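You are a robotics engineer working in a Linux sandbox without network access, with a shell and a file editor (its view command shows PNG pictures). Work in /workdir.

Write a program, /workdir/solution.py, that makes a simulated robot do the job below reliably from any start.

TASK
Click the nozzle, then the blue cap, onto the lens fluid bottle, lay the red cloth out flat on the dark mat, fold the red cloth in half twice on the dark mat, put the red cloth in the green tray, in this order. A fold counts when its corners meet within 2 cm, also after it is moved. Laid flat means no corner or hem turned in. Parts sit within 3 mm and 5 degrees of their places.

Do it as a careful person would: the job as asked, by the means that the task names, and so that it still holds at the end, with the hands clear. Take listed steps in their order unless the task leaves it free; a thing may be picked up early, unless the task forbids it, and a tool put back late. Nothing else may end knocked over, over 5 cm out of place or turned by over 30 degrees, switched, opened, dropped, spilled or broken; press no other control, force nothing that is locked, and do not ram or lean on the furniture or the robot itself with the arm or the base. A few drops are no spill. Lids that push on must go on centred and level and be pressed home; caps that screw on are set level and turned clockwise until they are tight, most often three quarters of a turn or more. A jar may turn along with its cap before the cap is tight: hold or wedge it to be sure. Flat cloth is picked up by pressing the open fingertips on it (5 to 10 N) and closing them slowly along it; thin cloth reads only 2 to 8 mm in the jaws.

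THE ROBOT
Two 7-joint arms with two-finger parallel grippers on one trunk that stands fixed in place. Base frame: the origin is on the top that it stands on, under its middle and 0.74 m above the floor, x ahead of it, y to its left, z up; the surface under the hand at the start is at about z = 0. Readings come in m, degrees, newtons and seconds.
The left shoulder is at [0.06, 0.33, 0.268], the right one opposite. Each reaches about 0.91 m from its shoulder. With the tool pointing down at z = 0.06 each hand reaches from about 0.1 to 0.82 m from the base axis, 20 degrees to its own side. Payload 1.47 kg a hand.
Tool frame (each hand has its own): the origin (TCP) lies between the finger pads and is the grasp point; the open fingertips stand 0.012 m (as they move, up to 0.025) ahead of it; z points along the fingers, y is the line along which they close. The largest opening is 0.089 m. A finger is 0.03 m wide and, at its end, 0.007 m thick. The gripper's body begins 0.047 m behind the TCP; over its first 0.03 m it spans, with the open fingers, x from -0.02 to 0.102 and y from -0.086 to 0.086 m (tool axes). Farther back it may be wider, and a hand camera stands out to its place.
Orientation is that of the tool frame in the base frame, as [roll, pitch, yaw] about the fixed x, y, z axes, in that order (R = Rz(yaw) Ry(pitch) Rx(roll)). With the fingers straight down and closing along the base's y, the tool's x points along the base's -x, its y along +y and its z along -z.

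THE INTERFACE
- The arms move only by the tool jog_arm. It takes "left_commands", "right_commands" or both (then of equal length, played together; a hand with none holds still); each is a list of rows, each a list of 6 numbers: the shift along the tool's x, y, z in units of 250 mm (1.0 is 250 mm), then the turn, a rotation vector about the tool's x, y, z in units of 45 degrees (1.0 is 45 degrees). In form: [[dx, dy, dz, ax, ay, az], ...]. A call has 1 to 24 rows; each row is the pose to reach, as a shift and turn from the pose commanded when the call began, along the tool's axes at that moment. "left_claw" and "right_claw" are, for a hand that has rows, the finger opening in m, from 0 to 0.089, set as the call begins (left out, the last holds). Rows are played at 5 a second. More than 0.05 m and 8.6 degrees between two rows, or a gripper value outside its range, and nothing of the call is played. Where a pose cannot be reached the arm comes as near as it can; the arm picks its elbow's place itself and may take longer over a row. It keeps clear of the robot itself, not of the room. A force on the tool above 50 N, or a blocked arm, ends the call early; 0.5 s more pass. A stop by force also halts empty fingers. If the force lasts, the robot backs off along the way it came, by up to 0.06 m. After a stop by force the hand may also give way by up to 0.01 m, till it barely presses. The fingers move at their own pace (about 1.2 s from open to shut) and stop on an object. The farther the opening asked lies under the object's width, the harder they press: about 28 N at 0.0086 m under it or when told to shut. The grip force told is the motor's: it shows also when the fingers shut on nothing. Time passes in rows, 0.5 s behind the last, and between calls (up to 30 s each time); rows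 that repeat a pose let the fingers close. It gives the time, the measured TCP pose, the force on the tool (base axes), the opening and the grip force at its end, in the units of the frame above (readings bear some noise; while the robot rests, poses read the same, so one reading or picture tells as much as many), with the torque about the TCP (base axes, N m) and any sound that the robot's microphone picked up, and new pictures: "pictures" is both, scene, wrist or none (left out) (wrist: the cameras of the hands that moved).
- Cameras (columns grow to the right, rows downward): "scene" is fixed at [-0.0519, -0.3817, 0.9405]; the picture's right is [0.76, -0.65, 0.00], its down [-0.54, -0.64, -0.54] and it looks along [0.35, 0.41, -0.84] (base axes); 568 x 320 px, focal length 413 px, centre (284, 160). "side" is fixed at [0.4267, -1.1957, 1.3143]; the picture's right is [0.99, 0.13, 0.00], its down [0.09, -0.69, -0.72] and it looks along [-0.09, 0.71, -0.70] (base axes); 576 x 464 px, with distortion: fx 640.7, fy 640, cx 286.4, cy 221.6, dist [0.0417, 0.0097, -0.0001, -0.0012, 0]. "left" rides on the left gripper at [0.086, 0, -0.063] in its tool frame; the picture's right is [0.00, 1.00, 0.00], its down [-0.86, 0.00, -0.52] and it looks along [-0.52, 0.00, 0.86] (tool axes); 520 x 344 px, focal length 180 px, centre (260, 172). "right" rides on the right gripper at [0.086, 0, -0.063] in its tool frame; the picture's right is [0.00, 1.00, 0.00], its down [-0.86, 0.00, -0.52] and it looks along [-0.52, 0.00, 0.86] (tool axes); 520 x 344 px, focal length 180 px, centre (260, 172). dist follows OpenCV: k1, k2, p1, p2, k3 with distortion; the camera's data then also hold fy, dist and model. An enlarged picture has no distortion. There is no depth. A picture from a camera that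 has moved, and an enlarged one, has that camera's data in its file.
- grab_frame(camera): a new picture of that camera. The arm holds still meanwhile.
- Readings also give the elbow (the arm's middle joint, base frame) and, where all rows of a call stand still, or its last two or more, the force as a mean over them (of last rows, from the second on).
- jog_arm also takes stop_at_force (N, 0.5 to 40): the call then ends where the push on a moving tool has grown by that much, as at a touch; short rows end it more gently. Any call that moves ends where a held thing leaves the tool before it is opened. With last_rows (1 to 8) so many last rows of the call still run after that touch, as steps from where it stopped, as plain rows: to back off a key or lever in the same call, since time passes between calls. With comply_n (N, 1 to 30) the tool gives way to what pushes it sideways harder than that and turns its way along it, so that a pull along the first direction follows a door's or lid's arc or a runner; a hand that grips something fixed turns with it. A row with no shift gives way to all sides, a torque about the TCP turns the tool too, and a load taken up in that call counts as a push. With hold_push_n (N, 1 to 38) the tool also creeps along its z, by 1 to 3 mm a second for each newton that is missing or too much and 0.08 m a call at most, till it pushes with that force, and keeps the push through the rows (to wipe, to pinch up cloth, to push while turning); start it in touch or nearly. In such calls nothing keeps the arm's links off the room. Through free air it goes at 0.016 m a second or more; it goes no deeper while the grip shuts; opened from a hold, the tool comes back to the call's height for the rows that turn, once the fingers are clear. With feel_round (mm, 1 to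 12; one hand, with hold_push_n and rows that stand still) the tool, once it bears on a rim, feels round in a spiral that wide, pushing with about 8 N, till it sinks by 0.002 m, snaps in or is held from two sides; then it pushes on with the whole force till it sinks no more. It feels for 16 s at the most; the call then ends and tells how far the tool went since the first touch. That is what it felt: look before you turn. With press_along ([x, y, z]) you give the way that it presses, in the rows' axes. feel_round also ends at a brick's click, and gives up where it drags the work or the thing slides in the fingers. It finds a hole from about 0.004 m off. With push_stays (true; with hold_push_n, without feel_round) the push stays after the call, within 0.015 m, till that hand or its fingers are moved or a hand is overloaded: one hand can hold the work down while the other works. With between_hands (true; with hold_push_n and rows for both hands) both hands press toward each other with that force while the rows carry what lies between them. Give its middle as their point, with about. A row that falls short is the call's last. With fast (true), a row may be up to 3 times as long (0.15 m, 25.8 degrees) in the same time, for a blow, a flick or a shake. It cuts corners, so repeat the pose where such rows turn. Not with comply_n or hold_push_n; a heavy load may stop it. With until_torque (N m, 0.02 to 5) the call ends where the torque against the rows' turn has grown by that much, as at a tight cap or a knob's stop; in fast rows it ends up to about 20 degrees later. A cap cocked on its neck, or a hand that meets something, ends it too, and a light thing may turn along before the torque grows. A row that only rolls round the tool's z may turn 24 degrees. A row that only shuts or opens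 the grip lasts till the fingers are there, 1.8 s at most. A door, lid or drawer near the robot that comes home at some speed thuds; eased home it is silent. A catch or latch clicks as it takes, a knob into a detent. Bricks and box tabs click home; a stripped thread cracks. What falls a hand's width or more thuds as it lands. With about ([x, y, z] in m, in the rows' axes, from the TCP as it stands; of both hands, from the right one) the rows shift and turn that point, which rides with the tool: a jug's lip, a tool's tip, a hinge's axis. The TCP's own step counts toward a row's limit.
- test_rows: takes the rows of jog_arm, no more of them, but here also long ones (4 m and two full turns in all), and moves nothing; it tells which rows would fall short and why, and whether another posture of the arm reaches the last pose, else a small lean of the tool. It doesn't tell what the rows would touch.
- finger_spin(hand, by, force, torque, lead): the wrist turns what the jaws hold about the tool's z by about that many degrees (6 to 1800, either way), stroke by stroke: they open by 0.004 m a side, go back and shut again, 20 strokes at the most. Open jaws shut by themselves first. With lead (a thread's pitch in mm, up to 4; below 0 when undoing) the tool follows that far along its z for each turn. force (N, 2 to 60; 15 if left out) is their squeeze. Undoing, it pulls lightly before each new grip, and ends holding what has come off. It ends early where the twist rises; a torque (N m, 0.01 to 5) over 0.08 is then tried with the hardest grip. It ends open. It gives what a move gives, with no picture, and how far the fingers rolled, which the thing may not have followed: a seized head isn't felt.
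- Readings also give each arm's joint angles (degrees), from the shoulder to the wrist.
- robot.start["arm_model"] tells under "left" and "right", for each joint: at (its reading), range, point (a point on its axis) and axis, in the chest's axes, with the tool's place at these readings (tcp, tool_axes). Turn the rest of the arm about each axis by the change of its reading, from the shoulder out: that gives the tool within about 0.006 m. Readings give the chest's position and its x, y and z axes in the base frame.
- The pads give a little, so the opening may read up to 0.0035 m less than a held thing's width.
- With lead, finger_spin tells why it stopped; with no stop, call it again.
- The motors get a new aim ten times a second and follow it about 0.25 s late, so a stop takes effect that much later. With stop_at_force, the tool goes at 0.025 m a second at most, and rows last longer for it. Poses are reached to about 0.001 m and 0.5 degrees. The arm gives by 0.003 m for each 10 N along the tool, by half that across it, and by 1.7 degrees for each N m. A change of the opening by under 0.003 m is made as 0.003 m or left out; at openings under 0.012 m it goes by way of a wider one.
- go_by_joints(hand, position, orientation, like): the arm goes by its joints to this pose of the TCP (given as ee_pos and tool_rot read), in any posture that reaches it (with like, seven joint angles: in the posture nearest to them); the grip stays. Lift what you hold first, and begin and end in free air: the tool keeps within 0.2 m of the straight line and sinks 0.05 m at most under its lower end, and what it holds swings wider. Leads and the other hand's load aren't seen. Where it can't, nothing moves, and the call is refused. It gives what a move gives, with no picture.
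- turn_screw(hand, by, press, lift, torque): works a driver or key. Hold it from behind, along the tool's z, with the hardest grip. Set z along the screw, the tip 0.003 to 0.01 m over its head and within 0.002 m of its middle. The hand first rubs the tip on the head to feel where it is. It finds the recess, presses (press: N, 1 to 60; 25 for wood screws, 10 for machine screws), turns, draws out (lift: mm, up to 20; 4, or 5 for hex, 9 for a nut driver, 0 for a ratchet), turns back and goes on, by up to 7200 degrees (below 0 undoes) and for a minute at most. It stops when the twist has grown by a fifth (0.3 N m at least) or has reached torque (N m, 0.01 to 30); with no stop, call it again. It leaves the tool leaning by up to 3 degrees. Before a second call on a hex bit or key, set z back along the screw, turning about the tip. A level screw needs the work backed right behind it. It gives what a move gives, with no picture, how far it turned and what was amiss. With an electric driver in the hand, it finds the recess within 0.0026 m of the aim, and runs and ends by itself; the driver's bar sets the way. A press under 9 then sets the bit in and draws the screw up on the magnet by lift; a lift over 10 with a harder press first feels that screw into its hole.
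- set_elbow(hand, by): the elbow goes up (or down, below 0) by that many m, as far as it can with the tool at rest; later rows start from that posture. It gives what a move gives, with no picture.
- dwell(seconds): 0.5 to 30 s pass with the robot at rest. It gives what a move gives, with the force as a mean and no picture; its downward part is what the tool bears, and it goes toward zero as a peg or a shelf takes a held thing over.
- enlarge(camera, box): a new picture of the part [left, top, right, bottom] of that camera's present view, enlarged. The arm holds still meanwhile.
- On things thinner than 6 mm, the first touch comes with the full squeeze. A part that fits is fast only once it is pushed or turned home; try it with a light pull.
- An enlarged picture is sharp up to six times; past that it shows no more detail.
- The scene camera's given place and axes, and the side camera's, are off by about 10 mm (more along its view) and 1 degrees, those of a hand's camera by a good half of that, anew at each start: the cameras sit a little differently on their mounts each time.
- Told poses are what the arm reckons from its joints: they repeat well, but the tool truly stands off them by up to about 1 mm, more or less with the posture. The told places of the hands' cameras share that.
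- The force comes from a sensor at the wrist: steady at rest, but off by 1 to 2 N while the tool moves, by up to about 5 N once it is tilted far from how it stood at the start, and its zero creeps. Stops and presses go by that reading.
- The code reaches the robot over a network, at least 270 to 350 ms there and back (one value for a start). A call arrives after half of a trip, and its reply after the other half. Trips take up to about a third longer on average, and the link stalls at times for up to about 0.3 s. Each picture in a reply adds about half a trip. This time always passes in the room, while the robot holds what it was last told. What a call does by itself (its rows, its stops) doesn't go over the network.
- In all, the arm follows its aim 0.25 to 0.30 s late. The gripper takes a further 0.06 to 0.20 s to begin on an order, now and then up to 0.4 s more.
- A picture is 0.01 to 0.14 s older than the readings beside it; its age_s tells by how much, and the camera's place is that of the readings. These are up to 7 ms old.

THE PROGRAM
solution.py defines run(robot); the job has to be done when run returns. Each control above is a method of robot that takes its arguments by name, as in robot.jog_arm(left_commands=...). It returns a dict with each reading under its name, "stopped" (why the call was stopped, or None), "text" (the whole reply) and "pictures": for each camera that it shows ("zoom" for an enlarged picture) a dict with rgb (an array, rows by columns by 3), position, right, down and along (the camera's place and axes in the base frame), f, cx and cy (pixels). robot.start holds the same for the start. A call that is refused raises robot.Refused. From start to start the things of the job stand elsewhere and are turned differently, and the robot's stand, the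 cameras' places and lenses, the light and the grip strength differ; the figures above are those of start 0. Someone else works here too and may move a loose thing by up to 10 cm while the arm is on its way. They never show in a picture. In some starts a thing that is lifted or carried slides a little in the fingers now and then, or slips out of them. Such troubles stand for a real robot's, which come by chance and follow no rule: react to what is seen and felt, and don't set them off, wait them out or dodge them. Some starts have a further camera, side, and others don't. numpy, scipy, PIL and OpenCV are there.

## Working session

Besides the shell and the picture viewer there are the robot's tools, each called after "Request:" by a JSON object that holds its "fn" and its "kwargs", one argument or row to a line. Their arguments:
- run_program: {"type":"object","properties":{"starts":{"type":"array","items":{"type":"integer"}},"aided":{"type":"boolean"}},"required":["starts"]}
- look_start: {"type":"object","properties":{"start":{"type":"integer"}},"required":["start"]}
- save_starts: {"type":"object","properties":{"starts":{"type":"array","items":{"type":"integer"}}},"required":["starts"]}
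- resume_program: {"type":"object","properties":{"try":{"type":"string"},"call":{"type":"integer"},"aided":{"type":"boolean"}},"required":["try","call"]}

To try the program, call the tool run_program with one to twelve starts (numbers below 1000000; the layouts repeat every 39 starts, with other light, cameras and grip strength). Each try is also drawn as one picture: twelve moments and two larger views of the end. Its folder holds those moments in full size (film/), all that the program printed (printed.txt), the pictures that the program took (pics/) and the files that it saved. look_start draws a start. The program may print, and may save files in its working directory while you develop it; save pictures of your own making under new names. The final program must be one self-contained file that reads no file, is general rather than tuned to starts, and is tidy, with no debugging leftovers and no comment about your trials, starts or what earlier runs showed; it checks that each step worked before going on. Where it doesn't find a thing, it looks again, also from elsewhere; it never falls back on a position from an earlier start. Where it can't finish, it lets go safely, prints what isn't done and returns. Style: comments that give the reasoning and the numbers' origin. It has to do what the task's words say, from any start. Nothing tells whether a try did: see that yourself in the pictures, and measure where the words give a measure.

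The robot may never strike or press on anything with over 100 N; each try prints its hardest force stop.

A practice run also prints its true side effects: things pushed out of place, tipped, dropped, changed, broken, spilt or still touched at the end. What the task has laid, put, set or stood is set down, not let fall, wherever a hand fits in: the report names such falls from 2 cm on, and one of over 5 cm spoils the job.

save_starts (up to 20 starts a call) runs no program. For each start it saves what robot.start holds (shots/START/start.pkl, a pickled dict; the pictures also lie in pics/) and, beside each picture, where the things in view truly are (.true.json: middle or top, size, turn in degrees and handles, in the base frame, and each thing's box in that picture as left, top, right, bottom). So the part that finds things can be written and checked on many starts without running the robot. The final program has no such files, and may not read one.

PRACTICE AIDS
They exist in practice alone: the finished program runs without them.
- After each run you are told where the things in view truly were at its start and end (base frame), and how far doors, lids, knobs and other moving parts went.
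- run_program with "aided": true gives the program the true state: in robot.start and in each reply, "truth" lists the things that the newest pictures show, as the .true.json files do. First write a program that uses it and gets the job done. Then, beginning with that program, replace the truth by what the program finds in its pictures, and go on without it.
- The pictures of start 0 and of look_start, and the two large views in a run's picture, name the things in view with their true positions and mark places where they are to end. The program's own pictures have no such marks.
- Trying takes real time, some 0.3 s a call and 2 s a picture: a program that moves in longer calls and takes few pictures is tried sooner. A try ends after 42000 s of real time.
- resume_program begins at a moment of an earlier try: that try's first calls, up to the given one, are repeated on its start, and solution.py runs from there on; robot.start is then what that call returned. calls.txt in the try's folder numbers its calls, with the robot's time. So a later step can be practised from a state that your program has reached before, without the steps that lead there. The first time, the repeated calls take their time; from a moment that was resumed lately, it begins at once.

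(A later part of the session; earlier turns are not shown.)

View /workdir/views/s.png

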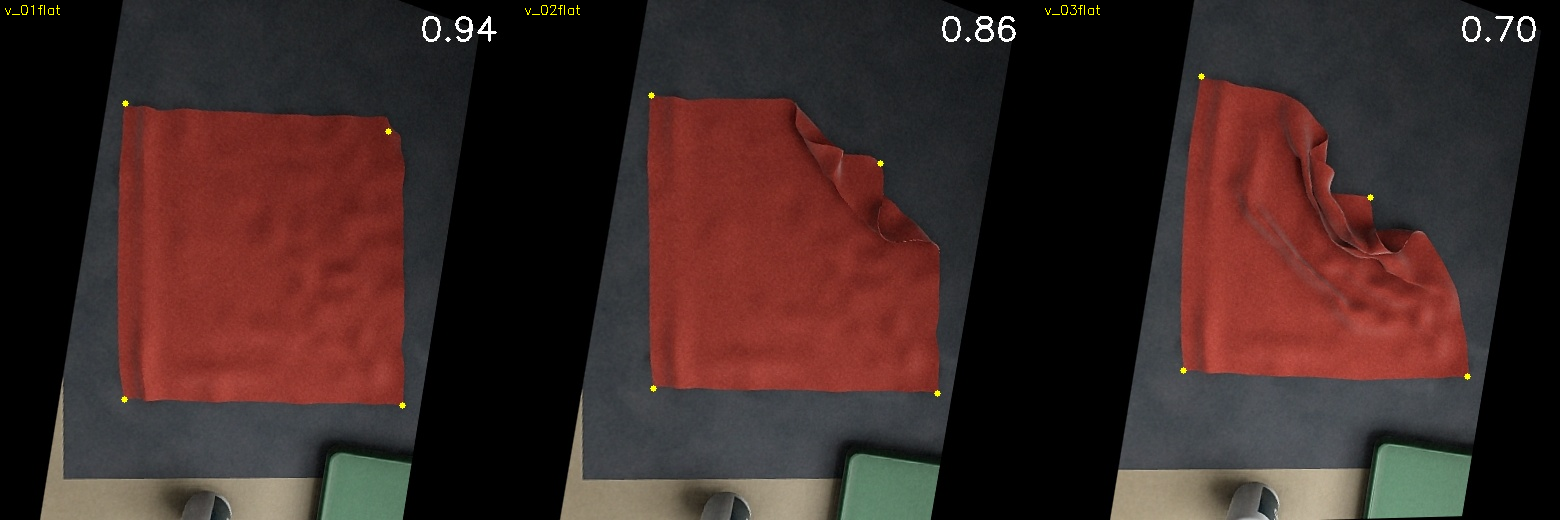

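```bash
cd /workdir && cp dev/flatten.py dev/flatten_v15.py && cp dev/fold.py dev/fold_v22.py && cat tools/ed.py && diff dev/fold_v21.py dev/fold.py | head -150; sed -n 1,200p dev/clothsee.py
```

```text
def sub(f,a,b):
    f='/workdir/dev/'+f+'.py'; s=open(f).read(); assert s.count(a)==1,(f,a,s.count(a)); open(f,'w').write(s.replace(a,b))
def between(f,a,z,b):
    f='/workdir/dev/'+f+'.py'; s=open(f).read(); i=s.index(a); j=s.index(z,i) if z else len(s); open(f,'w').write(s[:i]+b+s[j:])
75,89c75
<     def corner_heights(self, shape):
<         """How high the flat cloth's corners stand. Seen from aside, a raised corner moves against the lines of its hems."""
<         picture = self.bench.look("left", shape.middle + (0, 0.25), 0.42, 0)
<         other = find_cloth(self.bench.close_up("left", picture, at_height(shape.line, 0.002)), self.room.mat, shape.middle, 0.26)
<         if other is None or dist(other.middle, shape.middle) > 0.01:
<             raise Setback("the cloth is no longer where it was")
<         parallax, heights = (shape.plan.camera - other.plan.camera)[:2] / 0.42, []
<         for corner in shape.corners:
<             out = unit(corner - shape.middle)
<             before, after = ((view.line @ out).max() - (view.corners @ out).max() for view in (shape, other))
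<             heights.append((after - before) * (parallax @ out) / max((parallax @ out) ** 2, 0.05))
<         LOG("HEIGHTS", (1000 * np.array(heights)).round(1), "true", [round(1000 * min(shape.C, key=lambda q: dist(q[:2], c))[2]) for c in shape.corners], "at", [round(azimuth(c - shape.middle)) for c in shape.corners], "par", parallax)  #DEV
<         return np.array(heights)
< 
<     def strip_grips(self, shape, heights):
---
>     def strip_grips(self, shape):
103c89
<             curl = max(*heights[(shape.corners - start) @ left_of(across) > 0], 0.002)
---
>             curl = max(*shape.heights[(shape.corners - start) @ left_of(across) > 0], 0.002)
110c96
<         ways, places = self.strip_grips(shape, self.corner_heights(shape)), self.strip_places()
---
>         ways, places = self.strip_grips(shape), self.strip_places()
123,124c109,110
<         # Jaws that stall with a few of their 28 N let the ridge slip.
<         if not self.take_ridge(poses, 7, lambda hand: self.bench.reading[hand + "_grasp_force"] > 15):
---
>         # Jaws that stall with a few of their 28 N let the ridge slip. The last tries are a quarter of the cloth's bending length off.
>         if not self.take_ridge(poses, 7, (0.0, 0.0, 0.0035, -0.0035), lambda hand: self.bench.reading[hand + "_grasp_force"] > 15):
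130c116
<     def take_ridge(self, grips, push, is_good):
---
>     def take_ridge(self, grips, push, asides, is_good):
134,135c120
<         a new look, which would only add a crease beside the first: on the very spot, then a quarter of
<         the cloth's bending length to either side.
---
>         a new look, which would only add a crease beside the first; `asides` tells how far off each try is.
139c124
<         for aside in (0.0, 0.0, 0.0035, -0.0035):
---
>         for aside in asides:
156,158c141,142
<         # The ridge slopes as it rises, until the corners hang nearly straight under the fingers. Every
<         # third time on the mat it slopes more, so that a new try doesn't repeat the last one.
<         slope = 46 if len(self.lays) % 3 == 2 and not place.floor else 40
---
>         # The ridge slopes as it rises, until the corners hang nearly straight under the fingers.
>         slope = 40
180c164
<     def places_past_rim(self):
---
>     def places_past_rim(self, face):
187c171
<         for course, aside in itertools.product(range(90, 160, 5), (-0.03, 0, 0.03, 0.06)):
---
>         for course, aside, tilt in itertools.product(range(90, 160, 5), (-0.03, 0, 0.03, 0.06), (32, 12)):
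190,191c174
<             # Tilted back further, the wrist would come too close to its shoulder.
<             places = (Place(middle, course, -1, 10, 0.0, max(dist(middle, rim) - 0.15, 0)) for middle in line[20:])
---
>             places = (Place(middle, course, face, tilt, 0.0, max(dist(middle, rim) - 0.15, 0)) for middle in line[20:])
193c176
<                 options.append((abs(wrap(course - tray.yaw, 45)) + 200 * (place.lead + abs(aside)), place))
---
>                 options.append((abs(wrap(course - tray.yaw, 45)) + 200 * (place.lead + abs(aside)) - tilt, place))
254c237
<         grip, place = self.plan_packet([{"left": astride("left", edge - across * 0.007, azimuth(across))}], self.next_places())
---
>         grip, place = self.plan_packet([{"left": astride("left", edge - across * 0.01, azimuth(across))}], self.next_places())
256,257c239,241
<         # Under a light push the layers slide together. Squeezed hard, their ridge may read as little as 2 mm.
<         if self.take_ridge(grip, 5, lambda hand: self.bench.opening(hand) > 0.0018):
---
>         # Under a light push the layers slide together, and their ridge reads 2.2 mm or more. More than two
>         # tries at that only crease the strip; a thinner ridge may still do.
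>         if any(self.take_ridge(grip, 5, (0.0, 0.0), lambda hand: self.bench.opening(hand) > least) for least in (0.00215, 0.0)):
261,262c245,251
<         """Places on the mat; those that do without the rim are for when there is no room beside the tray."""
<         return self.places_past_rim() + self.places_on_mat()
---
>         """Places on the mat; those that do without the rim are for when there is no room beside the tray.
> 
>         The half that is laid below loses some 4 mm in the bend. Either half may be the longer one, so they take turns.
>         """
>         face = 1 if len(self.lays) in (2, 3, 5) else -1
>         if V.seed % 2: face = 1 if len(self.lays) % 2 else -1  #DEV
>         return self.places_past_rim(face) + self.places_past_rim(-face) + self.places_on_mat()
335a325
>             if count < MIN_LAYS - 1 and shape.is_packet(0.02): self.move_packet(shape, "left", self.next_places()); continue  #DEV
347,351c337,345
<     def stow(self, shape):
<         """Put the packet in the tray. If it has slipped on the way, it is laid anew."""
<         for count in range(5):
<             self.bench.find_tray()
<             self.move_packet(shape, "right", self.places_in_tray())
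---
>     def stow(self, shape, slack):
>         """Put the packet in the tray, and see that it lies there within so much slack of a neat one's measures."""
>         for count in range(8):
>             if count % 3 == 2:
>                 # What the right hand can't take as it lies, the left one lays out anew for it.
>                 self.move_packet(shape, "left", self.places_past_rim(-1) + self.places_on_mat())
>             else:
>                 self.bench.find_tray()
>                 self.move_packet(shape, "right", self.places_in_tray())
353,356c347,348
<             result(self, shape, "tray")  #DEV
<             if self.room.tray.outside(shape.line).max() < 0.005 and shape.is_packet(min(0.004 + 0.003 * count, 0.01)):
<                 return
<             if not shape.is_packet(0.02):
---
>             result(self, shape, "tray" if self.lays[-1].floor else "packet")  #DEV
>             if self.lays[-1].floor or not shape.is_packet(0.02):
358c350,351
<         raise Setback("the packet has slipped on its way to the tray")
---
>         if self.room.tray.outside(shape.line).max() > 0.005 or not shape.is_packet(slack):
>             raise Setback("the packet has slipped on its way to the tray")

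SIDE = 0.29     # the cloth is a square of this side as it lies,
TAUT = 0.296    # and of this with its ripples pulled out
DIAGONAL = SIDE * np.sqrt(2)


class Tip:
    """A point where the cloth's outline turns outward sharply."""

    def __init__(self, shape, index):
        line, count = shape.line, len(shape.line)
        self.index = index
        fits = []
        for way in (1, -1):
            arm = line[(index + way * np.arange(3, 15)) % count]
            middle = arm.mean(axis=0)
            axis = np.linalg.svd(arm - middle)[2][0]
            fits.append((middle, axis * np.sign(axis @ (arm[-1] - arm[0]))))
        (p, a), (q, b) = fits
        self.arms = (a, b)
        self.angle = float(np.degrees(np.arccos(np.clip(a @ b, -1, 1))))
        self.inward = unit(a + b + 0.01 * left_of(a - b))
        self.xy = line[index]
        apex = p + a * np.linalg.lstsq(np.c_[a, -b], q - p, rcond=None)[0][0]
        if dist(apex, self.xy) < 0.005:
            self.xy = apex
        # The odds of a true corner lying flat fall with the sheen and with the angle's distance from
        # a right one (a logistic fit on tips whose kind was known).
        odds = np.exp(-2.7 - min(abs(self.angle - 88), 40) / 19) / (self.sheen(shape) + 0.005)
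        self.chance = odds / (1 + odds)
        self.square = 72 < self.angle < 108 and self.chance > 0.3
        self.turned_in = 0.0    # how much of each hem is folded away, if this is a dog-eared corner

    def sheen(self, shape):
        """How pale the rim is near the tip: a fold shines where it turns down, a hem doesn't."""
        near = (self.index + np.arange(-14, 15)) % len(shape.line)
        inward = np.array([unit(left_of(shape.line[(k + 2) % len(shape.line)] - shape.line[k - 2])) for k in near])
        # Cuts across the outline, from 4 mm outside to 10 mm inside.
        rgb = shape.plan.sample(shape.line[near, None] + np.linspace(-0.004, 0.01, 15)[:, None] * inward[:, None]) + 1
        pale = rgb[..., 1:].mean(axis=-1)
        rim = pale[:, 3:10].max(axis=1) - np.maximum(pale[:, 0], pale[:, -3:].mean(axis=1))
        body = (pale / rgb[..., 0])[:, 7:]
        return np.maximum(rim, 0).mean() / np.median(rgb[:, -4:, 0]) + np.clip(body - np.percentile(body, 20), 0, 1).mean()


class Shape:
    """The cloth as one picture shows it from above."""

    def __init__(self, plan, mask):
        self.plan, self.mask = plan, mask
        self.area = mask.sum() * plan.step ** 2
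        self.middle = plan.place(np.argwhere(mask).mean(axis=0)[::-1])
        raw = ndimage.gaussian_filter1d(plan.place(outline(mask)), 1.2, axis=0, mode="wrap")
        if cv2.contourArea(raw.astype(np.float32), oriented=True) < 0:
            raw = raw[::-1]
        raw = np.vstack([raw, raw[:1]])
        run = np.r_[0, np.cumsum(np.linalg.norm(np.diff(raw, axis=0), axis=1))]
        # The outline runs counterclockwise with a point every 2 mm.
        self.line = np.stack([np.interp(np.arange(0, run[-1], 0.002), run, raw[:, k]) for k in (0, 1)], axis=1)
        ahead, behind = np.roll(self.line, -7, axis=0) - self.line, self.line - np.roll(self.line, 7, axis=0)
        turn = np.degrees(np.arctan2(behind[:, 0] * ahead[:, 1] - behind[:, 1] * ahead[:, 0],
                                     np.sum(behind * ahead, axis=1)))
        peaks = (turn > 35) & (turn == ndimage.maximum_filter1d(turn, 15, mode="wrap"))
        self.tips = [Tip(self, index) for index in np.flatnonzero(peaks)]
        self.whole = not (cv2.dilate(mask.astype(np.uint8), disc(4)) & ~plan.seen).any()
        self.corners = self.fit_corners()
        self.sides = np.linalg.norm(np.roll(self.corners, -1, axis=0) - self.corners, axis=1)
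        self.missing = np.array([-self.depth(corner) for corner in self.corners])
        # A dog-ear cuts 10 mm or more off its corner and blunts it to about 128 degrees; wavy hems alone stay under 116.
        self.angles = np.array([self.corner_angle(corner) for corner in self.corners])
        self.ears = (self.angles > 116) & (self.missing > 0.008)
        self.outermost = self.line[np.argmax(self.line @ (self.corners - self.middle).T, axis=0)]
        self.diagonals = np.linalg.norm(self.outermost[:2] - self.outermost[2:], axis=1)
        self.hems = np.linalg.norm(np.roll(self.outermost, -1, axis=0) - self.outermost, axis=1)
        self.heights = np.zeros(4)      # of the corners; it takes a second picture to tell them
        self.box = np.sort(Rectangle.around(self.line).size)
        # Whether the cloth lies folded: here only if it is, roughly, a strip.
        self.layered = 0.11 < self.box[0] < 0.19 and 0.25 < self.box[1] < 0.33 and self.area > 0.8 * self.box.prod()

    def fit_corners(self):
        """Counterclockwise corners of the four straight lines that follow the outline best."""
        box = Rectangle.around(self.line).corners()
        corners = box
        for _ in range(2):
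            along = np.roll(corners, -1, axis=0) - corners
            length = np.maximum(np.linalg.norm(along, axis=1), 1e-6)
            offset = self.line[:, None] - corners
            share = np.sum(offset * along, axis=2) / length ** 2
            away = np.abs(offset[..., 0] * along[:, 1] - offset[..., 1] * along[:, 0]) / length
            fits = []
            for side in range(4):
                points = self.line[(away.argmin(axis=1) == side) & (np.abs(share[:, side] - 0.5) < 0.4)]
                if len(points) < 10:
                    return box
                fits.append(cv2.fitLine((points * 1000).astype(np.float32), cv2.DIST_HUBER, 1.0, 0.01, 0.01)[:, 0])
            corners = np.array([(a[2:] + a[:2] * np.linalg.lstsq(np.c_[a[:2], -b[:2]], b[2:] - a[2:], rcond=None)[0][0])
                                for a, b in zip(np.roll(fits, 1, axis=0), fits)], float) / 1000
            if np.abs(corners - box).max() > 0.05:
                return box
        return corners

    def corner_angle(self, corner):
        """The sharpest angle that the outline makes near a corner, over 24 mm to either side."""
        ahead, behind = np.roll(self.line, -12, axis=0) - self.line, np.roll(self.line, 12, axis=0) - self.line
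        angles = np.degrees(np.arctan2(ahead[:, 0] * behind[:, 1] - ahead[:, 1] * behind[:, 0], np.sum(ahead * behind, axis=1)))
        away = np.linalg.norm(self.line - corner, axis=1)
        return float(np.min(angles[away < away.min() + 0.03] % 360))

    def corner_tip(self, k):
        """A corner of the open cloth as a tip; one that is turned in is put where it should be."""
        tip = Tip(self, np.argmin(np.linalg.norm(self.line - self.corners[k], axis=1)))
        tip.k = "c%d" % k  #DEV
        if not tip.square or self.ears[k]:
            tip.angle, tip.square, tip.chance = 90.0, True, min(tip.chance, 0.3)
            tip.arms = tuple(unit(self.corners[(k + step) % 4] - self.corners[k]) for step in (1, -1))
        if self.ears[k]:
            tip.xy, tip.turned_in = self.corners[k], min(self.missing[k] * np.sqrt(2), 0.045)
        return tip

    def is_strip(self, slack):
        """Whether the cloth is folded once, neatly. Corners 2 cm apart make the strip 1 cm wider or longer."""
        return 0.143 - slack < self.box[0] < 0.1575 + slack and 0.282 - slack < self.box[1] < 0.3105 + slack

    def is_packet(self, slack):
        """Whether the cloth is folded twice, neatly.

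        A layer that is off sticks out and leaves a corner of the box around the packet bare: by about
        11 mm when the cloth's corners are 2 cm apart.
        """
        bare = -min(map(self.depth, Rectangle.around(self.line).corners()))
        return 0.1455 - slack < self.box[0] and self.box[1] < 0.158 + slack and bare < 0.0075 + slack

    def follow(self, tip, way):
        """Indices of the outline's points from a tip on, counterclockwise (way 1) or clockwise (-1)."""
        return (tip.index + way * np.arange(150)) % len(self.line)

    def straight_run(self, tip, way):
        """How far from a tip the outline stays within 8 mm of a straight line."""
        points = self.line[self.follow(tip, way)] - tip.xy
        bent = (k for k in range(10, 150) if np.abs(points[:k] @ left_of(unit(points[k]))).max() > 0.008)
        return float(np.linalg.norm(points[next(bent, -1)]))

    def lane(self, side, share):
        """The ends of a line right across the cloth, from the opposite side to a place along this one."""
        a, b, c, d = np.roll(self.corners, -side, axis=0)
        return d + (c - d) * share, a + (b - a) * share

    def side_middle(self, side):
        """The middle of a side's own length. What the side falls short by lies in its ripples."""
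        a, b = np.roll(self.outermost, -side, axis=0)[:2]
        way = unit(b - a)
        ripples = [self.roughness(end + left_of(way) * 0.012 + unit(other - end) * 0.012, (a + b) / 2 + left_of(way) * 0.012) ** 2
                   for end, other in ((a, b), (b, a))]
        return (a + b) / 2 + way * max(TAUT - dist(a, b), 0) / 2 * (ripples[1] - ripples[0]) / (sum(ripples) + 1e-6)

    def middle_line(self, side):
        """The ends of the line that halves the cloth, from the opposite side to this one."""
        start, end = self.side_middle(side + 2), self.side_middle(side)
        return [start + unit(end - start) * run for run in self.span(start, end)]

    def span(self, start, end):
        """How far from `start` toward `end` the cloth begins and ends, in a band 4 mm wide."""
        way, offsets = unit(end - start), self.line - start
        runs = (offsets @ way)[np.abs(offsets @ left_of(way)) < 0.002]
        return (runs.min(), runs.max()) if len(runs) else (0.0, 0.0)

    def roughness(self, start, end):
        """How much the cloth's shading varies along a line; ridges and loose hems raise it."""
        light = np.log(self.plan.sample(np.linspace(start, end, 30)[None])[0, :, 0] + 5)
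        return float(np.abs(np.diff(ndimage.gaussian_filter1d(light, 1))).sum())

    def depth(self, xy):
        """How far inside the outline a point lies (below 0: outside)."""
        return cv2.pointPolygonTest((self.line * 1000).astype(np.float32), tuple(np.asarray(xy) * 1000.0), True) / 1000


def find_cloth(picture, mat, around, reach, step=0.001, z=0.002):
    """The largest red patch near a place, or None. Other clothes lie left of the mat and don't count."""
    plan = Plan(picture, np.asarray(around) - reach, np.asarray(around) + reach, step, z)
    rgb = cv2.GaussianBlur(plan.rgb, (0, 0), 0.7)
    red = redness(rgb) * plan.seen
    patches = blobs(cv2.morphologyEx((red > 0.2).astype(np.uint8), cv2.MORPH_OPEN, disc(2)))
    core = next((patch for patch in itertools.islice(patches, 3)
                 if np.all(plan.place(np.argwhere(patch).mean(axis=0)[::-1]) < mat.middle + 0.28)), None)
    if core is None or core.sum() * step ** 2 < 0.004:
        return None
    mask = red > 0.5 * np.median(red[core])
    # Where the cloth slopes away from the camera it shines pale pink, while the table is yellowish.
    r, g, b = np.moveaxis(rgb, -1, 0)
    pink = (r - g - np.abs(g - b) > 0.06 * r) & (g > 1.2 * np.median(g[core])) & plan.seen
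    mask |= pink & (ndimage.distance_transform_edt(~mask) * step < 0.008)
    mask = cv2.morphologyEx(mask.astype(np.uint8), cv2.MORPH_CLOSE, disc(2))
    return Shape(plan, ndimage.binary_fill_holes(next(m for m in blobs(mask) if (m & core).any())))
```

```bash
cd /workdir && cat dev/motion.py dev/space.py; grep -n "def touch" -A22 dev/bench.py
```

```text
import collections
import itertools
import re

import cv2
import numpy as np
from scipy import ndimage, optimize
from scipy.spatial.transform import Rotation

HANDS = ("left", "right")
OTHER = {"left": "right", "right": "left"}
SHOULDER = {"left": np.array([0.06, 0.33, 0.268]), "right": np.array([0.06, -0.33, 0.268])}
ROW_TIME = 0.2      # rows are played at 5 a second
MAX_ROWS = 24       # rows in one call
OPEN = 0.089        # largest opening of the jaws


class Failed(Exception):
    """A step did not work; the message says which."""


class Setback(Exception):
    """A move on the cloth went amiss; the hands are free again, and it can be tried anew."""


def unit(v):
    v = np.asarray(v, float)
    return v / max(np.linalg.norm(v), 1e-12)


def dist(a, b):
    return float(np.linalg.norm(np.subtract(a, b)))


def azimuth(v):
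    return float(np.degrees(np.arctan2(v[1], v[0])))


def heading(degrees):
    return np.array([np.cos(np.radians(degrees)), np.sin(np.radians(degrees))])


def left_of(v):
    return np.array([-v[1], v[0]])


def wrap(degrees, period=360.0):
    return (degrees + period / 2) % period - period / 2


class Pose:
    """A pose of the tool: the TCP, the azimuth of the camera's side (yaw), and a lean.

    The yaw is not wrapped, so it also says which way round the wrist has to turn. The lean is a
    level vector, in degrees, toward which the fingers point away from straight down.
    """

    def __init__(self, xy, z, yaw, lean=(0.0, 0.0)):
        self.p = np.array([xy[0], xy[1], z], float)
        self.yaw = float(yaw)
        self.lean = np.array(lean, float)

    @property
    def xy(self):
        return self.p[:2]

    @property
    def z(self):
        return self.p[2]

    @property
    def R(self):
        tip = Rotation.from_rotvec([self.lean[1], -self.lean[0], 0.0], degrees=True)
        return (tip * Rotation.from_euler("xyz", [180, 0, self.yaw], degrees=True)).as_matrix()

    @staticmethod
    def from_matrix(p, R, yaw_near):
        lean = unit(R[:2, 2]) * np.degrees(np.arccos(np.clip(-R[2, 2], -1, 1)))
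        upright = Rotation.from_rotvec([-lean[1], lean[0], 0.0], degrees=True).as_matrix() @ R
        return Pose(p, p[2], yaw_near + wrap(azimuth(upright[:, 0]) - yaw_near), lean)

    def but(self, xy=None, z=None, yaw=None, lean=None):
        return Pose(self.xy if xy is None else xy, self.z if z is None else z,
                    self.yaw if yaw is None else yaw, self.lean if lean is None else lean)

    def toward(self, other, t):
        p = self.p + (other.p - self.p) * t
        return Pose(p, p[2], self.yaw + (other.yaw - self.yaw) * t,
                    self.lean + (other.lean - self.lean) * t)


def arm_azimuth(hand, xy):
    return azimuth(np.asarray(xy)[:2] - SHOULDER[hand][:2])


def arm_radius(hand, xy):
    return dist(np.asarray(xy)[:2], SHOULDER[hand][:2])


def wrist_yaw(hand, xy, yaw, period=360.0):
    """The equal of this yaw that leaves the last joint nearest the middle of its range."""
    middle = arm_azimuth(hand, xy)
    return middle + wrap(yaw - middle, period)


def stretch(hand, pose):
    """Distance from shoulder to wrist centre (arm model: 0.247 m up the tool, 0.076 m inward)."""
    along = pose.R[:, 2]
    flange = pose.p - 0.247 * along - SHOULDER[hand]
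    return float(np.linalg.norm(flange - 0.076 * unit(flange - along * (flange @ along))))


def within_reach(hand, pose):
    """The pose, leant outward or inward as far as the arm needs.

    By the arm model the wrist can be 0.135 to 0.649 m from the shoulder; these limits leave some bend.
    """
    outward = heading(arm_azimuth(hand, pose.xy)) * (1 if stretch(hand, pose) > 0.4 else -1)
    for lean in range(0, 70, 2):
        leant = pose.but(lean=pose.lean + outward * lean)
        if 0.155 < stretch(hand, leant) < 0.62:
            break
    return leant


class Arms:
    """The robot's two arms, moved in base coordinates."""

    def __init__(self, robot):
        self.robot = robot
        self.reading = robot.start
        self.aim = {hand: self.measured(hand) for hand in HANDS}
        self.pushed = set()
        self.snaps = 0

    def note(self, reply):
        if "left_ee_pos" in reply:
            self.reading = reply
            self.snaps += reply["text"].count("snap")
        return reply

    def measured(self, hand):
        p = np.array(self.reading[hand + "_ee_pos"], float)
        R = Rotation.from_euler("xyz", self.reading[hand + "_tool_rot"], degrees=True).as_matrix()
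        # The last joint tells which turn the wrist is on; the two arms are mirror images.
        joint = self.reading[hand + "_joint angles"][6]
        return Pose.from_matrix(p, R, arm_azimuth(hand, p) + (joint if hand == "left" else -joint))

    def opening(self, hand):
        return self.reading[hand + "_grip_width"]

    def force(self, hand):
        return np.array(self.reading[hand + "_contact_force"], float)

    def rows(self, hand, poses):
        p, R = self.aim[hand].p, self.aim[hand].R
        return [[*map(float, R.T @ (pose.p - p) / 0.25),
                 *map(float, Rotation.from_matrix(R.T @ pose.R).as_rotvec(degrees=True) / 45)]
                for pose in poses]

    def play(self, paths, claw=None, **options):
        """Play equally long lists of poses, one a row. True if they were all reached."""
        first = 0
        while first < len(next(iter(paths.values()))):
            call = dict(options)
            for hand, path in paths.items():
                call[hand + "_commands"] = self.rows(hand, path[first:first + MAX_ROWS])
                if claw is not None and first == 0:
                    call[hand + "_claw"] = float(claw)
            reply = self.note(self.robot.jog_arm(**call))
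            cut = bool(reply["stopped"]) or "out of reach" in reply["text"]
            for hand, path in paths.items():
                # A held push leaves the commanded pose deeper than the tool, by an untold amount;
                # the two agree again once the tool has been moved into free air.
                last = path[first:first + MAX_ROWS][-1]
                if "hold_push_n" in options:
                    self.pushed.add(hand)
                    last = self.measured(hand)
                elif hand in self.pushed and last.z > self.aim[hand].z + 0.01:
                    self.pushed.remove(hand)
                    last = self.measured(hand)
                self.aim[hand] = self.measured(hand) if cut else last
            # The robot also tells of a lost thing when fingers merely come off one; the grips are checked afterwards.
            lost = re.search(r"row (\d+) [^:]*: the held thing left", reply["text"])
            if lost:
                rest = {hand: path[first + int(lost[1]) - 1:] for hand, path in paths.items()}
                lead = self.paths({hand: path[0] for hand, path in rest.items()}, 0.15, 30)
                return self.play({hand: lead[hand] + rest[hand][1:] for hand in paths}, **options)
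            if cut:
                return False
            first += MAX_ROWS
        return True

    def paths(self, goals, speed, turn):
        """Rows that go through poses (a pose or a list for each hand) in straight lines, the hands in step."""
        paths = {hand: [self.aim[hand]] for hand in goals}
        for leg in zip(*(goal if isinstance(goal, list) else [goal] for goal in goals.values())):
            starts = [path[-1] for path in paths.values()]
            seconds = max(max(dist(a.p, b.p) / speed, (abs(a.yaw - b.yaw) + dist(a.lean, b.lean)) / turn)
                          for a, b in zip(starts, leg))
            count = max(1, int(np.ceil(seconds / ROW_TIME)))
            for path, a, b in zip(paths.values(), starts, leg):
                path += [a.toward(b, step / count) for step in range(1, count + 1)]
        return {hand: path[1:] for hand, path in paths.items()}

    def move(self, goals, speed=0.22, turn=40.0, rest=0, **options):
        """Go through poses at so many m and degrees a second, and rest for so many rows."""
        return self.play({hand: path + path[-1:] * rest for hand, path in self.paths(goals, speed, turn).items()}, **options)

    def can_go(self, goals):
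        """Whether the robot, by its own reckoning, could go through these poses from here."""
        reply = self.robot.test_rows(**{hand + "_commands": self.rows(hand, path) for hand, path in goals.items()})
        LOG("TEST", reply["text"][:230])  #DEV
        return "would fall short" not in reply["text"]

    def swing(self, hand, pose):
        """Go through free air by the joints, to the posture with the elbow straight up.

        Left to themselves over many moves, the elbows wander outward until they meet a wall.
        """
        side = 1 if hand == "right" else -1
        bearing, radius = arm_azimuth(hand, pose.xy), arm_radius(hand, pose.xy)
        # Shoulder, elbow and wrist pitch need only be rough; these hold for a hand held high.
        like = [side * bearing, 170 * (radius - 0.47), 0, 195 - 190 * radius, 0, 75, side * (bearing - pose.yaw)]
        turn = Rotation.from_matrix(pose.R).as_euler("xyz", degrees=True)
        reply = self.note(self.robot.go_by_joints(hand=hand, position=pose.p.tolist(), orientation=turn.tolist(),
                                                  like=[float(angle) for angle in like]))
        self.aim[hand] = self.measured(hand)
        self.pushed.discard(hand)
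        return not reply["stopped"]

    def stay(self, hands, rows=1, **options):
        return self.play({hand: [self.aim[hand]] * rows for hand in hands}, **options)


def body(hand, pose):
    """Balls (x, y, z, radius) that cover the arm at this pose, with its elbow up.

    The hand's sizes are those told for the gripper and its camera; upper arm (0.298 m) and forearm
    (0.351 m) come from the arm model.
    """
    R, shoulder = pose.R, SHOULDER[hand]
    own = np.array([[0, 0, 0.005, 0.025], [0, 0.055, -0.055, 0.032], [0, -0.055, -0.055, 0.032],
                    [0.075, 0.025, -0.075, 0.035], [0.075, -0.025, -0.075, 0.035],
                    [0, 0, -0.09, 0.05], [0, 0, -0.14, 0.05], [0, 0, -0.19, 0.05], [0, 0, -0.25, 0.055]])
    flange = pose.p - 0.247 * R[:, 2] - shoulder
    wrist = flange - 0.076 * unit(flange - R[:, 2] * (flange @ R[:, 2]))
    span = np.linalg.norm(wrist)
    along = (0.298 ** 2 - 0.351 ** 2 + span ** 2) / (2 * span)
    up = unit(np.array([0, 0, span ** 2]) - wrist * wrist[2])
    elbow = wrist / span * along + up * np.sqrt(max(0.298 ** 2 - along ** 2, 0))
    links = np.vstack([np.linspace(wrist, elbow, 7), np.linspace(elbow, 0 * elbow, 6)[1:]]) + shoulder
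    # The links are 0.12 m thick, and the robot keeps 0.04 m more away from its shoulders.
    radii = np.r_[np.full(6, 0.06), np.linspace(0.06, 0.10, 6)]
    return np.vstack([np.c_[pose.p + own[:, :3] @ R.T, own[:, 3]], np.c_[links, radii]])


def gap(balls, others):
    between = np.linalg.norm(balls[:, None, :3] - others[None, :, :3], axis=2)
    return float((between - balls[:, None, 3] - others[None, :, 3]).min())


def post(xy, height, radius):
    return np.array([[xy[0], xy[1], z, radius] for z in np.arange(0, height + 0.001, radius)])


class Room:
    """What is known of the table: the mat, the tray and the places of the small things."""

    def __init__(self):
        self.mat = self.tray = None
        self.things = {}
        self.ridge = 0.0022     # what a ridge of one layer of cloth reads in the jaws, until the first fold tells

    def rim(self):
        """Balls that cover the tray's rim."""
        corners = self.tray.corners()
        points = np.linspace(corners, np.roll(corners, 1, axis=0), 12).reshape(-1, 2)
        return np.c_[points, np.full((len(points), 2), TRAY_HEIGHT / 2)]

    def before_wall(self, balls):
        """A wall stands 10 cm behind the mat, and further right a window sill juts out to 6 cm."""
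        free = np.where(balls[:, 1] - balls[:, 3] < self.mat.middle[1] - 0.1, 0.055, 0.085)
        return float((self.mat.middle[0] + self.mat.size[0] / 2 + free - balls[:, 0] - balls[:, 3]).min())

    def off_wall(self, hand, pose):
        """The pose, leant back about the fingertips as far as the arm's reach and the wall ask for."""
        for lean in range(0, 36, 3):
            leant = within_reach(hand, pose.but(lean=pose.lean + (lean, 0)))
            leant = leant.but(xy=pose.xy - FINGERTIP * (leant.R - pose.R)[:2, 2])
            if self.before_wall(body(hand, leant)) > 0.003:
                break
        return leant

    def arm_room(self, hand, pose):
        """How far, in m, an arm at this pose is from the ends of its joints, the wall and the robot's posts."""
        own = body(hand, pose)
        return min(0.645 - stretch(hand, pose), stretch(hand, pose) - 0.138,
                   (168 - abs(pose.yaw - arm_azimuth(hand, pose.xy))) / 1000, self.before_wall(own),
                   gap(own[:9], np.vstack([post((0, 0), 0.3, 0.035), post(SHOULDER[hand], 0.27, 0.065)])))

    def margin(self, poses):
        """The least room, in m, that hands at work on the cloth have at these poses; below 0 they can't be there."""
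        balls = {hand: body(hand, pose) for hand, pose in poses.items()}
        room = [gap(*balls.values())] if len(balls) == 2 else []
        for hand, pose in poses.items():
            room += [self.arm_room(hand, pose), arm_radius(hand, pose.xy) - 0.15,
                     gap(balls[hand], post(self.things["bottle"], 0.08, 0.026)) - 0.01]
            if pose.z < 0.055:
                room += [abs(self.tray.outside(pose.xy)) - 0.025, gap(balls[hand][1:9], self.rim())]
        return min(room)
147:    def touch(self, hand, pose, thickness=0.012):
148-        """Lower the hand at this place until the fingertips meet what lies there, no thicker than told."""
149-        # The force reading wavers while the tool moves, so a stop in mid-air is no touch.
150-        for _ in range(3):
151-            self.move({hand: pose.but(z=FINGERTIP - 0.02)}, speed=0.025, stop_at_force=3)
152-            if self.aim[hand].z < FINGERTIP + thickness:
153-                return True
154-        return False
155-
156-    def shift(self, hands, by=(0.0, 0.0), up=0.0, **options):
157-        return self.move({hand: self.aim[hand].but(xy=self.aim[hand].xy + by, z=self.aim[hand].z + up)
158-                          for hand in hands}, **options)
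159-
160-    def rise(self, hands, z=CLEAR, **options):
161-        return self.move({hand: within_reach(hand, self.aim[hand].but(z=z)) for hand in hands}, **options)
```

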